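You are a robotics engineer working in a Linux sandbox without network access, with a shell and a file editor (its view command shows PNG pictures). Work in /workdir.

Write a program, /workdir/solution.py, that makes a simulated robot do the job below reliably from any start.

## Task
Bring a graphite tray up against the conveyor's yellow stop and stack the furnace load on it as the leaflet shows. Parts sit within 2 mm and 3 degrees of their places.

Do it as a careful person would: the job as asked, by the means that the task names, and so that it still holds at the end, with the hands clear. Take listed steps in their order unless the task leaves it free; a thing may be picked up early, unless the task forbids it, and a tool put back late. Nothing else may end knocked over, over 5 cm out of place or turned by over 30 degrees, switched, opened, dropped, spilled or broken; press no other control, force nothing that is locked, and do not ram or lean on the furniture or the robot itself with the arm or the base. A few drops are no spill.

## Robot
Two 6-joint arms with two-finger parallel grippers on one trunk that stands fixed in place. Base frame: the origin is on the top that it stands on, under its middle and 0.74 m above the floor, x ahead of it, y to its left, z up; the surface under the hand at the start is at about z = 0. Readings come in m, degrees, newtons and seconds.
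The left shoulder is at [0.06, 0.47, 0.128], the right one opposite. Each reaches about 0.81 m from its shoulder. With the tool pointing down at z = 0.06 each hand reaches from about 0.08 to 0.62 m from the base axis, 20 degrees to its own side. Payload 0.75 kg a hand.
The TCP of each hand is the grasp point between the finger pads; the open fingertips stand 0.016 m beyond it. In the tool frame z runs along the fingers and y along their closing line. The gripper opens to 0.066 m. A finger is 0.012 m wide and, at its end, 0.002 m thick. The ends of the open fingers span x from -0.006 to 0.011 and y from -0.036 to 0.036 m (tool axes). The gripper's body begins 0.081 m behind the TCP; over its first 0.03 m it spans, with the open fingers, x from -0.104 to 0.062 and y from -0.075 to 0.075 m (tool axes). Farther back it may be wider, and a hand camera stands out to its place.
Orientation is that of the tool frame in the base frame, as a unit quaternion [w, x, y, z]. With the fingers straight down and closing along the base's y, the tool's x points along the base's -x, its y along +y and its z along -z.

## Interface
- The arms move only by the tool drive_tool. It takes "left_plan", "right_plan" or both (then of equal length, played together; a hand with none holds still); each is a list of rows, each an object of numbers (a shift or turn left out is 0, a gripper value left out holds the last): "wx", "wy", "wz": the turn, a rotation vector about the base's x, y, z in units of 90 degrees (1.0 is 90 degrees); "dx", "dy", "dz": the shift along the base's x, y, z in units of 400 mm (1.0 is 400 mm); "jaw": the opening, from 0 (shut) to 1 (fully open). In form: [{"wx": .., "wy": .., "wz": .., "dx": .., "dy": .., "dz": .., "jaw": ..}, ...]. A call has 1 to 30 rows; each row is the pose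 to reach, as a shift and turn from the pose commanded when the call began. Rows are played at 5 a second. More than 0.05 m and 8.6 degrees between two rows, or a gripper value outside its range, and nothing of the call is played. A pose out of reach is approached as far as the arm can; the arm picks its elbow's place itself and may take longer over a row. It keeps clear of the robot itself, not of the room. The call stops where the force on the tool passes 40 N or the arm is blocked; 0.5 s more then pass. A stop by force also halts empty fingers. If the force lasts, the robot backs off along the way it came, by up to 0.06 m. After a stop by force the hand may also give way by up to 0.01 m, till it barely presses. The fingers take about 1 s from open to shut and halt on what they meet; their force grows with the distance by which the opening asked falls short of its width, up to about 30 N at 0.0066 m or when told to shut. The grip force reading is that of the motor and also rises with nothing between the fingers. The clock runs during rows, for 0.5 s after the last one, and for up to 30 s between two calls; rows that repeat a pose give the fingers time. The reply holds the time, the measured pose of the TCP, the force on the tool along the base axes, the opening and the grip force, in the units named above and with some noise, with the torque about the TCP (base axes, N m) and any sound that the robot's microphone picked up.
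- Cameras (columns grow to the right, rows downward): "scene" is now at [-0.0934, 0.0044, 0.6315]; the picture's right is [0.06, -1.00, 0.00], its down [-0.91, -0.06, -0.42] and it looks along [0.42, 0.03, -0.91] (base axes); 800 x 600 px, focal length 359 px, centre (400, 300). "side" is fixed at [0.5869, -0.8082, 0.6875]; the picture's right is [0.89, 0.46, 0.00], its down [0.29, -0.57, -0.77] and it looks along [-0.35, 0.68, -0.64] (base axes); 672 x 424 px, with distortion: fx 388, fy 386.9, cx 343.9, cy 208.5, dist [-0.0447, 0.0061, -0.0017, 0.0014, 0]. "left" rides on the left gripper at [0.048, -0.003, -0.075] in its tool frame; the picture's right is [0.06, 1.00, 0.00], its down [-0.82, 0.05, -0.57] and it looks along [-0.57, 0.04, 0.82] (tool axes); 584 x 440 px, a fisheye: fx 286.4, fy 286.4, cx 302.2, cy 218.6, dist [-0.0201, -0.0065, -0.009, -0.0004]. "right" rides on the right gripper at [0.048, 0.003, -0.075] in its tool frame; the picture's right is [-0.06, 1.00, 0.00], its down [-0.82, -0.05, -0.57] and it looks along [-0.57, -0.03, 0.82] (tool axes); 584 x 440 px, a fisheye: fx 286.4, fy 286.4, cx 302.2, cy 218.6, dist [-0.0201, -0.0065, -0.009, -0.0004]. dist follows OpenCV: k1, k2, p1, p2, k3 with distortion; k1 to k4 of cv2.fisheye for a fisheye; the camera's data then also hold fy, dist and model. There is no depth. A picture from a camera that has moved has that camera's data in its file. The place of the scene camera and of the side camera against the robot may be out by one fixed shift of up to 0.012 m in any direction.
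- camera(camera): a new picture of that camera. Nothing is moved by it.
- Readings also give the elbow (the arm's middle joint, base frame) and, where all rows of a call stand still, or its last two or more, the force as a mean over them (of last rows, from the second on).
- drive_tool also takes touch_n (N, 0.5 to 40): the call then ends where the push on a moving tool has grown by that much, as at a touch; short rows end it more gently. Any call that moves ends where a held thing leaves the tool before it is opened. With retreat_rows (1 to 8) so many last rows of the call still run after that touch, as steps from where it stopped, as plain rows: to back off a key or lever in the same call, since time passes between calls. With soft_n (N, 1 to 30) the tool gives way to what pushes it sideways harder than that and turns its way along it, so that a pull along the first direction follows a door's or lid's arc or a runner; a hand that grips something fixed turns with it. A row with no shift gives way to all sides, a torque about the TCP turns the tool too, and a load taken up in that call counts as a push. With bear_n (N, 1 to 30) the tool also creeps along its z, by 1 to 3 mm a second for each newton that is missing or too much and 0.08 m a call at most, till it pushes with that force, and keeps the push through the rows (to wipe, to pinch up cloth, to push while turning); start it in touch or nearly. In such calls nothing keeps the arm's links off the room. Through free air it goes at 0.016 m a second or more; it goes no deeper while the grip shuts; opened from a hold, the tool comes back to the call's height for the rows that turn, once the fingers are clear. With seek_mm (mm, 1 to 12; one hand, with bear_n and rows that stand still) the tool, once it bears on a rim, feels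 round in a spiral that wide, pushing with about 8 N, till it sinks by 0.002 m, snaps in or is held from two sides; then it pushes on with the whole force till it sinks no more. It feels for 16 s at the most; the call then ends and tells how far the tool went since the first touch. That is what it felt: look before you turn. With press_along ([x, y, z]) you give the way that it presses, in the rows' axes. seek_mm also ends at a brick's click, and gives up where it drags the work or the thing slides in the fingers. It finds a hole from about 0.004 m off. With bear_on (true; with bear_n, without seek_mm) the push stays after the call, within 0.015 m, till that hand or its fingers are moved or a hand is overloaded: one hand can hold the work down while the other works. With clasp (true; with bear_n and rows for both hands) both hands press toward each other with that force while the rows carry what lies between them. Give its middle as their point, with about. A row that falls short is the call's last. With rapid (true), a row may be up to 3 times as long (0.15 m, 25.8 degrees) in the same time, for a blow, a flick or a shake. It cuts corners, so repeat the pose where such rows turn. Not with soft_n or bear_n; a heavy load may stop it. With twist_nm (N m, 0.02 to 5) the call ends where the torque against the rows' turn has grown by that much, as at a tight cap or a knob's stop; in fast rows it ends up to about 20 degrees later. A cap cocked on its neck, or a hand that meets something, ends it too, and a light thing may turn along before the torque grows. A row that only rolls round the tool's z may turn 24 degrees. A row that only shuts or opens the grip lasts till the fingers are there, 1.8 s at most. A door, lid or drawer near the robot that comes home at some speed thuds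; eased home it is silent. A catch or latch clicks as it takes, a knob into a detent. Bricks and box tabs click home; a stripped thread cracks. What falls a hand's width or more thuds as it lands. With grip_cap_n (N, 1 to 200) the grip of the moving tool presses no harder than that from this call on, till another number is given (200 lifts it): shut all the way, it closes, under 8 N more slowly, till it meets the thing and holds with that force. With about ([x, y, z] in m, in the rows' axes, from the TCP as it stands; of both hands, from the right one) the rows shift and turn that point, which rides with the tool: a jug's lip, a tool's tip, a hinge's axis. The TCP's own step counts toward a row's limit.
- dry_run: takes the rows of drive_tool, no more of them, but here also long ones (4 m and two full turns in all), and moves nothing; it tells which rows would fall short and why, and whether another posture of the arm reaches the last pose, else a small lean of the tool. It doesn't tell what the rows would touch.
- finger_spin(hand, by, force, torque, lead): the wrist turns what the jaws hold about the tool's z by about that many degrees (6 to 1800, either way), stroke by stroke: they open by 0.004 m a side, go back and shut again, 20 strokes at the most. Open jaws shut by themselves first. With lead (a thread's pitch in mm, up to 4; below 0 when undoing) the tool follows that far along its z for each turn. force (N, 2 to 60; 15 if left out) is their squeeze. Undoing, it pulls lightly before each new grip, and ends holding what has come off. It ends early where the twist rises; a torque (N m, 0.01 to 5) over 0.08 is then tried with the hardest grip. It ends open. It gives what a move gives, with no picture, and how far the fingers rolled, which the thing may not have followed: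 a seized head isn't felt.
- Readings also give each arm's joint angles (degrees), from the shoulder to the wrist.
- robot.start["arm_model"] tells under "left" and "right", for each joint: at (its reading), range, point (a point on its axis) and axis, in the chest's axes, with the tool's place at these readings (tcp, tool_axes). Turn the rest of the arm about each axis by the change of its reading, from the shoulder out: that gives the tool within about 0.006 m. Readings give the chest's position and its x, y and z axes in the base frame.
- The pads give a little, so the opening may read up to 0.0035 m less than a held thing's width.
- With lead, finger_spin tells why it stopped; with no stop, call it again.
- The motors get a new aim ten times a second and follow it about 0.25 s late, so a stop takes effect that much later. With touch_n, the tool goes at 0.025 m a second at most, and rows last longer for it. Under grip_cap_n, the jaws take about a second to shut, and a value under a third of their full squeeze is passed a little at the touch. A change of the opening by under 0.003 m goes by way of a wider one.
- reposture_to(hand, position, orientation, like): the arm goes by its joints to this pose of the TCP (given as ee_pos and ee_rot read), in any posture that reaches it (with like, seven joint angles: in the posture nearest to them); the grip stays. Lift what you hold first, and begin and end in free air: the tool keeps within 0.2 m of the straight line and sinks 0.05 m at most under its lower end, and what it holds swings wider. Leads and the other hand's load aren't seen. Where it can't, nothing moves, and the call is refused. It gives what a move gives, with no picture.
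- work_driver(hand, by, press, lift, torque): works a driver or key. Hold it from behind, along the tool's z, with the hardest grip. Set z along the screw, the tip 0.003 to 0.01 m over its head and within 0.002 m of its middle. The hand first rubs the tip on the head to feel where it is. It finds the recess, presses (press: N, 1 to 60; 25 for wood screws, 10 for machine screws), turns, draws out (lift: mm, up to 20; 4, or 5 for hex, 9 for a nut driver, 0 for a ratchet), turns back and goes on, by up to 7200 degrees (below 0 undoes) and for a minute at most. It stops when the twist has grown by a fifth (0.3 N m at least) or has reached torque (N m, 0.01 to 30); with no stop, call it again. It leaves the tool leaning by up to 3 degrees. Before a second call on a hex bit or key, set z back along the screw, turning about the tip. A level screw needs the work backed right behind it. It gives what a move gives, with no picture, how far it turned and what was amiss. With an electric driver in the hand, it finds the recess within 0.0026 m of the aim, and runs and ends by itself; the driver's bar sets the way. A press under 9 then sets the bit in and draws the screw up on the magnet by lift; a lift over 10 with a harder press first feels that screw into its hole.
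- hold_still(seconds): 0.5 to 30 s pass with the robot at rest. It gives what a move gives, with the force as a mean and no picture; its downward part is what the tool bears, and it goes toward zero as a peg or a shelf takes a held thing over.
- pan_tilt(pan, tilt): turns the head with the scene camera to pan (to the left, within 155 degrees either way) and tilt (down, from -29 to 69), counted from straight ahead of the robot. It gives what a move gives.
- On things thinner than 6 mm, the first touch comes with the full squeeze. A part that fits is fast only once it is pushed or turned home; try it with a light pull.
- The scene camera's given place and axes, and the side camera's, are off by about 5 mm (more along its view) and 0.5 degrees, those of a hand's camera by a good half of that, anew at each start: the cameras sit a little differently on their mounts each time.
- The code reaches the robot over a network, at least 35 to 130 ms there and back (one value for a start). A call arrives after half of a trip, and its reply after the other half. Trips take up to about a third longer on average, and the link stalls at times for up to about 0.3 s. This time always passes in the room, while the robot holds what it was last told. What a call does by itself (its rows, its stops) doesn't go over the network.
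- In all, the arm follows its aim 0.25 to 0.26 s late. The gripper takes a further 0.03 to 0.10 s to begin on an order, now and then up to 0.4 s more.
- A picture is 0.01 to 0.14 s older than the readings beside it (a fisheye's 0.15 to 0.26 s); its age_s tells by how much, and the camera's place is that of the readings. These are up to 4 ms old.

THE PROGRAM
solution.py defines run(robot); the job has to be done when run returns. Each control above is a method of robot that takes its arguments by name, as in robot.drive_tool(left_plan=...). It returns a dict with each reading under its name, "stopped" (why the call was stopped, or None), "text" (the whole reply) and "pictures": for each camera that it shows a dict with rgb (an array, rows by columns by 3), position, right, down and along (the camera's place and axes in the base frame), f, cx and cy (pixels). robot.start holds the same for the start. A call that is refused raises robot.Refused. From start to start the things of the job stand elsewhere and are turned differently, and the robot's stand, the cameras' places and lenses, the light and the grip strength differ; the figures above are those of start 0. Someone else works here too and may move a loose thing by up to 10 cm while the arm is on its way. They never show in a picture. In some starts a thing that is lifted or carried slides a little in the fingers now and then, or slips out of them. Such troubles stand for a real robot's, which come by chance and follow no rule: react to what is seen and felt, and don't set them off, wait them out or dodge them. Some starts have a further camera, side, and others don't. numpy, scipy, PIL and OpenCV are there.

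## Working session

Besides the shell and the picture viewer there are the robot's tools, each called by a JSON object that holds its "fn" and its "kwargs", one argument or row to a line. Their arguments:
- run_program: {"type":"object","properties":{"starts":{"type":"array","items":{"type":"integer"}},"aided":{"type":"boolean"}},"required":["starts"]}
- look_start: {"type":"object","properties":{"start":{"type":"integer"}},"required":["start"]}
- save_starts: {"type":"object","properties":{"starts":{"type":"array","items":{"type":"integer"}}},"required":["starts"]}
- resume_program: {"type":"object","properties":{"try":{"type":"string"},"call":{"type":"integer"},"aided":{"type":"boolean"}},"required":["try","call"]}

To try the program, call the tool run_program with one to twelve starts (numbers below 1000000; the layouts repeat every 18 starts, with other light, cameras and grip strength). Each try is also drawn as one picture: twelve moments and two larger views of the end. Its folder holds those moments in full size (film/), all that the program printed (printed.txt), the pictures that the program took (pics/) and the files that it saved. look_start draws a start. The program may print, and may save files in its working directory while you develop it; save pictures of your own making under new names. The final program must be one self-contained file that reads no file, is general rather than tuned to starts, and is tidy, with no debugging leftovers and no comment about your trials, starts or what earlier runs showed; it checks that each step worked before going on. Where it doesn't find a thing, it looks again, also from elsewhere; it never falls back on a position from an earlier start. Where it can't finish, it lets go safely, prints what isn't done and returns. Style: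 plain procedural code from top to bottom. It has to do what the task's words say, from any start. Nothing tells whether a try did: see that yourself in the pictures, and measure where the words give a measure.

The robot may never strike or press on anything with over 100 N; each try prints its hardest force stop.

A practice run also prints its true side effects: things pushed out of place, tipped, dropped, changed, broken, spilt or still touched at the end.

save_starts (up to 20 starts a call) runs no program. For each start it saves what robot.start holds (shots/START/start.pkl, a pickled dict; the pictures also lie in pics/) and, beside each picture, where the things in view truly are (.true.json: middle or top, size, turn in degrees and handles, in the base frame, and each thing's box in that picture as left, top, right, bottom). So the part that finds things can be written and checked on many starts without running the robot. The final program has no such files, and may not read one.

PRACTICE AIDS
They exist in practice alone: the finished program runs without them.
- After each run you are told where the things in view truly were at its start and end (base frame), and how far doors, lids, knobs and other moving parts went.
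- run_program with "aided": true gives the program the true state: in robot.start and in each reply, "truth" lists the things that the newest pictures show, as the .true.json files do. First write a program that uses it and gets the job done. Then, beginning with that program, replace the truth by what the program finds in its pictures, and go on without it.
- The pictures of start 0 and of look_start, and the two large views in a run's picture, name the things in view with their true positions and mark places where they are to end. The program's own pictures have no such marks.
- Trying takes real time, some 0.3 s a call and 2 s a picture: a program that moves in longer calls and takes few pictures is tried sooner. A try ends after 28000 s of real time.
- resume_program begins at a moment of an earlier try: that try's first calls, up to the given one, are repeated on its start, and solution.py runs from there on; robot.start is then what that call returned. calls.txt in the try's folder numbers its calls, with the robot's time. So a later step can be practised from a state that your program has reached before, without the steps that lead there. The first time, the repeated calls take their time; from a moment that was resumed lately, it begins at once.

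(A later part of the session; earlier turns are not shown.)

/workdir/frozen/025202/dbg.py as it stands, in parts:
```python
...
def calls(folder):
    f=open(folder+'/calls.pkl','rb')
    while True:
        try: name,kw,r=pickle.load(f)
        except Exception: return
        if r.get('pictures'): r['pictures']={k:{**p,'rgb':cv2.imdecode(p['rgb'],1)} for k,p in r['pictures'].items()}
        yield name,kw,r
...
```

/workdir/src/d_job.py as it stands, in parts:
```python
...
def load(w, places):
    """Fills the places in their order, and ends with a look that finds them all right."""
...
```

```bash
cd /workdir; for s in 38 42 44 45 46 47 48 49; do echo == $s; grep -E "Setback|INSPECTED.*False|REFOUND|Giving|Traceback|Error|ODD" runs/017_start$s/log.txt | cut -c1-150; done; cat tmp/low.py; ls runs/017_start44; python3 - <<'EOF'
import dbg
last=None
for n,kw,r in dbg.calls('runs/017_start44'):
    last=r.get('truth',last)
print(last[0]); print(len(last))
EOF
```

```text
== 38
Setback: the right arm was stopped (stopped in row 9 (right hand): the held thing left the tool; the commanded pose is now the measured one).
[121 273s] parts 16 bbbbbbpppprrrrr ODD ring(252,87,54 lean 7 to 30) ([252, 92, 59], 7, 134.0)
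[123 277s] parts 16 bbbbbbpppprrrrr ODD ring(254,88,56 lean 7 to 29) ([252, 92, 59], 7, 134.0)
Setback: the right arm was stopped (stopped in row 1 (right hand): the held thing left the tool; the commanded pose is now the measured one).
[531 1134s] parts 16 b ODD bush(550,-145,13 lean 101 to 9) ([546, -147, 12], 105, -97.0)
[534 1139s] parts 16 b ODD bush(550,-145,11 lean 101 to 7) ([546, -147, 12], 105, -97.0)
[552 1182s] parts 16 b ODD bush(451,-329,14 lean 106 to 93) ([442, -329, 12], 105, -13.0)
[554 1188s] parts 16 b ODD bush(450,-328,14 lean 108 to 93) ([442, -329, 12], 105, -13.0)
== 42
Setback: the ring is no longer where it was.
== 44
Setback: the ring has been moved.
Setback: the ring is no longer where it was.
== 45
== 46
== 47
== 48
== 49
Setback: the upper tray does not sit on the posts.
import sys,re
for run in sys.argv[1:]:
    L=open(f'runs/{run}/log.txt').read().split('\n'); print('==',run); cur=''; st=''
    for l in L:
        if ' PICK ' in l:
            if cur: print(cur)
            cur=l.split('] ')[0][1:].split()[0]+' '+l.split('PICK ')[1][0]+' '+l.split('PICK ')[1].split()[1][:4]
        m=re.search(r'settle (\d+)',l)
        if m: st=m.group(1)
        m=re.search(r'LOWERED (\w+) \[(.*?)\].* tool (\d+)',l)
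        if m and m.group(1)!='tray': v=[float(x) for x in m.group(2).split()]; cur+=f' | s{st} t{m.group(3)} ({v[0]:.1f},{v[1]:.1f}) h{v[2]:.1f}'
        if 'ASIDE' in l: cur+=' ASIDE'
        if 'Setback' in l: cur+=' SB'
    print(cur)
calls.pkl
calls.txt
film
film.png
log.txt
pics
printed.txt
solution.py
{'name': 'pocketed graphite tray', 'centre': [0.3, 0.029, 0.06], 'size': [0.245, 0.17, 0.027], 'yaw': -90.0, 'tilt': 0, 'foot_top_z': [0.046, 0.073], 'handles': [[0.3, 0.029, 0.064]]}
16
```

View /workdir/runs/017_start44/film.png

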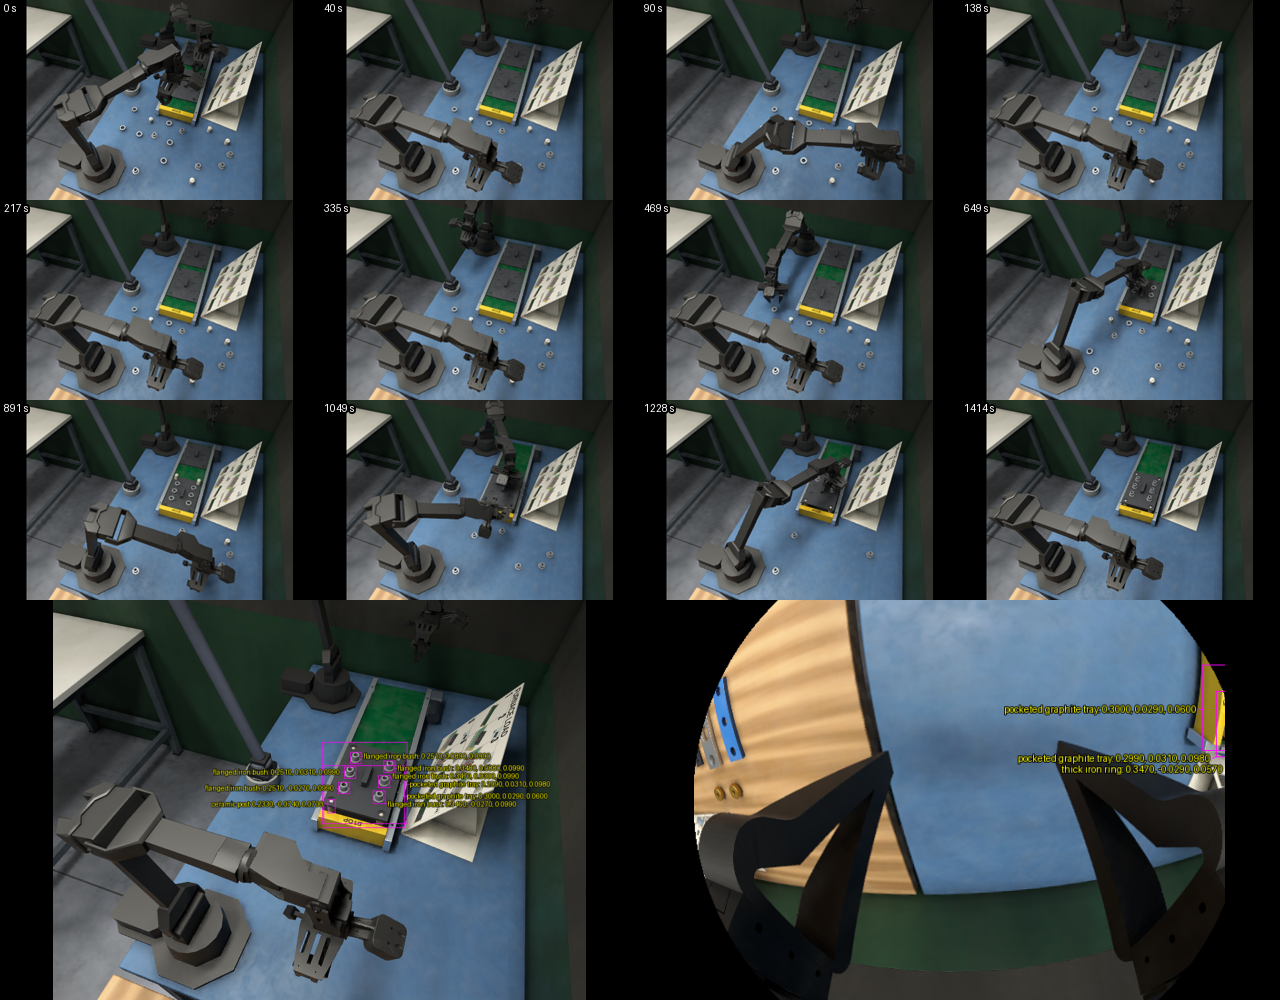

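```bash
cd /workdir; cat > tmp/chk.py <<'EOF'
# final true offsets (mm) from an aided run's last sightings
import sys,pickle,numpy as np
np.set_printoptions(suppress=True,precision=2,linewidth=200)
P=np.array([(x,y) for y in (58,0,-58) for x in (48,-48)]); S=np.array([(x,y) for y in (104,-104) for x in (66,-66)])
A={k:[] for k in ('ring','post','upper','bush','bushL')}
for run in sys.argv[1:]:
    f=open(run+'/calls.pkl','rb'); seen=[]
    while True:
        try: n,kw,r=pickle.load(f)
        except Exception: break
        if r.get('truth'): seen.append(r['truth'])
    T=[t for s in seen for t in s]
    def last(name,xyz,tol=6):
        c=[t for t in T if name in t['name'] and np.abs(np.array(t['centre'])*1000-xyz).max()<tol]
        return c[-1] if c else None
    y0=min((29,79,-21),key=lambda y:last('tray',(300,y,98)) is None)
    lo,up=last('tray',(300,y0,60)),last('tray',(300,y0,98))
    if not up: print(run,'no stack'); continue
    c=lambda t:np.array(t['centre'][:2])*1000; bad=[]
    def offs(name,base,pts,z):
        out=[]
        for p in pts:
            t=last(name,np.r_[c(base)+p,z])
            if t is None: bad.append(name+' unseen'); continue
            if t['tilt'] or round(t['centre'][2]*1000)!=z: bad.append((name,t['tilt'],t['centre']))
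            out.append(c(t)-c(base)-p)
        return np.array(out)
    o=dict(ring=offs('ring',lo,P,57),post=offs('post',lo,S,70),upper=offs('tray',lo,[(0,0)],98),bush=offs('bush',up,P,99)); o['bushL']=o['bush']+o['upper']
    for k in o: A[k]+=list(o[k])
    print(run[5:],'lower',c(lo)-(300,y0),*[f'{k} {v.mean(0)}' for k,v in o.items()],'max',np.linalg.norm(o['bushL'],axis=1).max().round(1),bad)
for k,v in A.items(): print(k,np.mean(v,0),np.std(v,0))
EOF
python3 tmp/chk.py runs/015_start36 runs/016* runs/017*; for s in 44 46 49; do grep -A70 STACK_TRAY runs/017_start$s/log.txt | grep -E "SIGHT|LOWERED tray|TRAY SET|settle|Setback" | cut -c1-150; echo; done
```

```text
015_start36 lower [-1.  0.] ring [0.67 0.17] post [0.5 1. ] upper [0. 1.] bush [ 0.67 -0.5 ] bushL [0.67 0.5 ] max 1.4 ['post unseen', 'post unseen']
016_start37 lower [-1.  0.] ring [-0.33 -0.17] post [-1.   0.5] upper [-1.  1.] bush [-0.17 -0.17] bushL [-1.17  0.83] max 3.0 ['post unseen', 'post unseen']
runs/016_start38 no stack
016_start39 lower [-2.  0.] ring [0.67 1.  ] post [0. 1.] upper [0. 1.] bush [-0.17  0.17] bushL [-0.17  1.17] max 3.0 ['post unseen', 'post unseen']
016_start40 lower [-1.  0.] ring [1.  0.5] post [1.  0.5] upper [0. 1.] bush [-0.33 -0.17] bushL [-0.33  0.83] max 2.0 ['post unseen', 'post unseen']
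016_start41 lower [0. 0.] ring [-0.17  0.33] post [0. 1.] upper [0. 0.] bush [0.5 1. ] bushL [0.5 1. ] max 1.4 ['post unseen', 'post unseen']
016_start43 lower [0. 0.] ring [0.67 0.33] post [0.5 0. ] upper [1. 1.] bush [-0.5   0.17] bushL [0.5  1.17] max 2.8 ['post unseen', 'post unseen']
017_start38 lower [0. 0.] ring [0.17 0.5 ] post [-0.5  0. ] upper [-1.  0.] bush [0.17 0.5 ] bushL [-0.83  0.5 ] max 2.2 ['post unseen', 'post unseen']
017_start42 lower [0. 0.] ring [0.   0.17] post [0. 1.] upper [0. 1.] bush [-0.83 -0.5 ] bushL [-0.83  0.5 ] max 2.2 ['post unseen', 'post unseen']
017_start44 lower [0. 0.] ring [-0.33  0.17] post [-0.5  1. ] upper [-1.  2.] bush [ 0.   -0.33] bushL [-1.    1.67] max 2.8 ['post unseen', 'post unseen']
017_start45 lower [-1.  1.] ring [ 0.83 -1.17] post [ 0.5 -0.5] upper [ 1. -1.] bush [-1.17 -0.5 ] bushL [-0.17 -1.5 ] max 3.2 ['post unseen', 'post unseen']
017_start46 lower [0. 0.] ring [-0.17  1.  ] post [-0.5  1. ] upper [-1.  2.] bush [-0.17  0.33] bushL [-1.17  2.33] max 3.6 ['post unseen', 'post unseen']
017_start47 lower [-1.  0.] ring [0.67 0.  ] post [-0.5  0. ] upper [ 0. -1.] bush [-0.17  0.  ] bushL [-0.17 -1.  ] max 2.2 ['post unseen', 'post unseen']
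017_start48 lower [-1.  0.] ring [0.33 0.67] post [-0.5  1. ] upper [0. 1.] bush [-0.67  0.  ] bushL [-0.67  1.  ] max 2.8 ['post unseen', 'post unseen']
017_start49 lower [-1.  1.] ring [ 0.17 -1.17] post [ 0.   -0.33] upper [ 0. -1.] bush [-0.33 -0.17] bushL [-0.33 -1.17] max 2.0 ['post unseen']
ring [0.3  0.17] [0.69 0.9 ]
post [-0.07  0.48] [0.69 0.62]
upper [-0.14  0.57] [0.64 0.98]
bush [-0.23 -0.01] [0.81 0.88]
bushL [-0.37  0.56] [0.88 1.3 ]
[447 1020s] settle 2 miss [ 0.24  0.18 -0.11] bias [ 0.26 -0.7  -0.37 -0.18  0.11  0.16]
[456 1043s] SIGHT [-0.73  1.59 29.24] [ 0.57 -0.69  0.22] tool [295.8   27.09 139.57] F [-4.2, 8.6, -7.2] ([298, 31, 126], 1, -90.0)
[458 1045s] SIGHT [ 2.23 -0.06 18.93] [ 0.03 -0.22  0.04] tool [298.87  25.75 129.31] F [-0.5, 0.1, -3.0] ([301, 29, 116], 0, -90.0)
[460 1052s] settle 2 miss [ 0.14 -0.61  0.03] bias [ 0.04 -1.38 -0.56 -0.16  0.01  0.14]
[461 1054s] LOWERED tray [0.4  0.15 0.69] lean [ 0.11 -0.11] tool 1 F [-3.0, 3.7, 2.2]
[462 1054s] SIGHT [ 0.89 -0.57  2.99] [ 0.62 -0.23  0.35] tool [297.37  25.68 111.08] F [-3.0, 3.7, 2.2] ([300, 29, 98], 0, -90.0)
[463 1054s] SIGHT [ 0.89 -0.73  3.67] [ 0.89 -0.23  0.33] tool [297.37  25.68 111.08] F [-3.0, 3.7, 2.2] ([300, 29, 98], 0, -90.0)
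[465 1057s] SIGHT [-1.5   1.16 10.66] [0.51 0.83 0.23] tool [296.27  26.75 120.66] F [2.6, -5.7, -6.8] ([298, 31, 107], 1, -90.0)
[467 1063s] settle 2 miss [-0.13 -0.64  1.28] bias [ 0.04 -1.74 -0.3  -0.17 -0.12  0.  ]
[468 1065s] LOWERED tray [-0.32  0.93  1.26] lean [-0.14  0.5 ] tool 1 F [0.4, -1.0, 3.6]
[469 1065s] SIGHT [0.21 0.84 1.41] [0.42 0.35 0.26] tool [297.27  26.47 111.27] F [0.4, -1.0, 3.6] ([299, 30, 98], 0, -90.0)
[470 1065s] SIGHT [0.18 0.82 1.26] [0.36 0.31 0.28] tool [297.27  26.47 111.27] F [0.4, -1.0, 3.6] ([299, 30, 98], 0, -90.0)
[472 1068s] SIGHT [ 0.25  0.91 15.93] [0.55 0.62 0.  ] tool [296.77  26.57 125.98] F [0.6, 0.1, -8.4] ([299, 30, 112], 1, -90.0)
[475 1077s] settle 3 miss [-0.13 -0.21 -0.88] bias [ 0.   -1.58 -0.41 -0.13 -0.02  0.19]
[476 1079s] LOWERED tray [-0.04  1.35  1.31] lean [0.06 0.13] tool 2 F [-4.2, 7.1, -1.3]
[477 1079s] SIGHT [-0.14  1.23  0.52] [0.07 0.2  0.02] tool [296.58  26.88 111.37] F [-4.2, 7.1, -1.3] ([299, 31, 98], 0, -90.0)
[482 1085s] TRAY SET [ -0.95 124.    89.98] [-0.02  0.15 -0.21] ([299, 30, 98], 0, -90.0)
[488 1106s] settle 1 miss [-0.03  0.73  0.99] bias [ 0.05 -0.51 -0.58 -0.18 -0.02  0.14]
[499 1128s] settle 3 miss [ 0.35 -0.03 -1.  ] bias [-0.03 -0.78 -0.88 -0.05  0.17 -0.09]
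[510 1150s] settle 2 miss [-0.28  0.41  0.24] bias [ 0.05 -0.74 -0.6  -0.05  0.01 -0.15]

[371 787s] settle 1 miss [-0.19 -0.05  0.68] bias [-0.02 -0.66 -0.44  0.03  0.06 -0.08]
[380 810s] SIGHT [ 1.04  1.26 26.49] [ 0.67 -0.03  0.02] tool [302.72  77.89 137.84] F [-4.2, 6.4, -7.1] ([301, 80, 124], 1, -90.0)
[382 812s] SIGHT [ 0.4  -1.3  21.94] [ 0.02  0.04 -0.18] tool [301.84  75.58 133.48] F [2.8, -4.0, -2.8] ([300, 78, 119], 0, -90.0)
[384 818s] settle 2 miss [ 0.19 -0.23 -0.82] bias [ 0.1  -1.24 -0.6  -0.13  0.02 -0.04]
[385 821s] LOWERED tray [-0.16  0.61  0.32] lean [ 0.48 -0.27] tool 1 F [-2.5, 4.2, 2.3]
[386 821s] SIGHT [-0.2   0.38  1.19] [0.31 0.4  0.17] tool [301.34  77.14 111.84] F [-2.5, 4.2, 2.3] ([299, 80, 98], 0, -90.0)
[391 826s] TRAY SET [ -0.51 123.86  91.22] [ 0.36  0.16 -0.02] ([299, 80, 98], 0, -90.0)
[396 847s] settle 1 miss [0.49 0.88 0.07] bias [ 0.   -0.42 -0.58  0.2  -0.01  0.02]
[405 867s] settle 1 miss [-0.4  -0.46 -1.73] bias [-0.04 -0.73 -0.66  0.12  0.1  -0.12]
[414 895s] settle 1 miss [-0.66  0.04 -1.97] bias [-0.01 -0.87 -0.47 -0.06  0.13  0.14]
[424 916s] settle 2 miss [-0.36 -0.1  -0.03] bias [ 0.03 -0.92 -0.33 -0.04  0.06 -0.05]
[433 935s] settle 4 miss [-0.28  0.41 -0.8 ] bias [ 0.1  -0.77 -0.6  -0.09  0.29  0.06]

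[382 783s] settle 2 miss [-0.02 -0.08 -0.44] bias [-0.05 -0.71 -0.42  0.06  0.07  0.03]
[391 806s] SIGHT [ 0.86  2.4  26.2 ] [0.79 0.39 0.49] tool [296.58  31.44 138.15] F [-5.1, 9.8, -6.2] ([300, 31, 123], 1, -89.0)
[393 808s] SIGHT [ 0.16 -1.39 15.52] [-0.04  0.    0.09] tool [295.85  28.17 127.39] F [5.5, -9.8, -4.1] ([299, 27, 113], 0, -90.0)
[395 814s] settle 2 miss [-0.12  0.24  0.48] bias [ 0.01 -1.37 -0.66  0.02  0.06  0.02]
[396 816s] LOWERED tray [0.41 0.79 0.48] lean [ 0.21 -0.38] tool 1 F [-3.5, 7.0, 1.1]
[397 816s] SIGHT [0.11 0.66 0.99] [0.28 0.16 0.05] tool [296.25  30.02 112.34] F [-3.5, 7.0, 1.1] ([299, 29, 98], 0, -90.0)
[402 822s] TRAY SET [ -0.3  123.14  91.51] [0.69 0.02 0.1 ] ([299, 29, 98], 0, -90.0)
Setback: the upper tray does not sit on the posts.
[408 832s] settle 2 miss [-0.4   0.03  0.96] bias [-0.01 -0.98 -0.34  0.01 -0.05  0.04]
[421 866s] settle 3 miss [-0.05  0.08  0.36] bias [-0.   -0.89 -0.64 -0.08 -0.16  0.05]
[422 868s] LOWERED tray [-0.35 -0.11  0.68] lean [ 1.38 -0.46] tool 1 F [-7.9, 1.5, 8.6]
[427 873s] TRAY SET [ -0.13 488.09  52.44] [-0.1   0.32 -0.26] ([299, 395, 60], 0, -90.0)
[448 920s] settle 1 miss [ 0.56 -0.25  1.56] bias [-0.01 -0.69 -0.4   0.02  0.14  0.05]
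[457 943s] SIGHT [ 0.1   1.44 26.58] [0.32 0.08 0.25] tool [295.79  31.02 138.39] F [-5.2, 9.4, -8.8] ([299, 30, 123], 0, -90.0)
[459 945s] SIGHT [ 0.55 -1.36 20.39] [-0.02  0.03 -0.01] tool [296.07  28.44 132.17] F [0.5, -0.8, -2.2] ([300, 27, 117], 0, -90.0)
[461 951s] settle 2 miss [-0.14 -0.47 -0.56] bias [ 0.03 -1.46 -0.37 -0.   -0.16  0.23]
[462 954s] LOWERED tray [-0.51  0.51  0.64] lean [ 0.25 -0.2 ] tool 1 F [-4.5, 7.1, 2.2]
[463 954s] SIGHT [-0.59  0.29  0.68] [0.04 0.09 0.2 ] tool [295.17  29.99 112.41] F [-4.5, 7.1, 2.2] ([299, 29, 98], 0, -90.0)
[468 959s] TRAY SET [ -1.21 122.81  90.31] [0.16 0.16 0.34] ([299, 29, 98], 0, -90.0)
[474 982s] settle 2 miss [ 0.01  0.23 -0.88] bias [-0.02 -0.96 -0.34  0.06  0.09  0.05]
[484 1001s] settle 2 miss [ 0.09 -0.41  0.66] bias [-0.02 -1.12 -0.27  0.05 -0.05 -0.07]
[495 1024s] settle 1 miss [ 0.07  0.29 -0.51] bias [ 0.11 -0.58 -0.41 -0.1   0.3   0.04]
[506 1048s] settle 4 miss [-0.23  0.27  1.17] bias [-0.01 -1.04 -0.52  0.14 -0.02 -0.04]
```

```bash
cd /workdir; ls; wc -l src/*.py main.py; cat build.sh mk.sh expfull.py
```

```text
__pycache__
build.sh
dbg.py
devlib.py
ed.py
exp1.py
exp2.py
exp3.py
exp4.py
expfull.py
frozen
geo.py
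hooks.py
kin.py
main.py
mk.sh
mont.py
pics
replay.py
runs
shots
solution.py
src
start0
tmp
vis.py
   370 src/a_base.py
   298 src/b_arm.py
   708 src/c_see.py
   698 src/d_job.py
  2074 main.py
  4148 total
cd /workdir; cat src/a_base.py src/b_arm.py src/c_see.py src/d_job.py > main.py
# usage: mk.sh experiment.py  -> solution.py that runs a frozen copy of main.py with logging
cd /workdir; sh build.sh; n=$(date +%H%M%S); mkdir -p frozen/$n; cp main.py hooks.py dbg.py frozen/$n/; cp $1 frozen/$n/exp.py
cat > solution.py <<EOT
import os; os.environ['OMP_NUM_THREADS']='1'; os.environ['OPENBLAS_NUM_THREADS']='1'
import sys, traceback; sys.path.insert(0,'/workdir/frozen/$n')
import main, hooks, dbg, exp, cv2
cv2.setNumThreads(1)
def run(robot):
    r=dbg.Tap(robot); out=sys.stdout; sys.stdout=open('log.txt','w'); hooks.install(main,r)
    try: exp.job(main,r)
    except Exception: traceback.print_exc(file=sys.stdout)
    sys.stdout.close(); sys.stdout=out
    print(''.join(l[:150] for l in open('log.txt').readlines()[-2:]))
EOT
def job(M,robot):
    M.MOST_SETBACKS=9
    M.run(robot)
```

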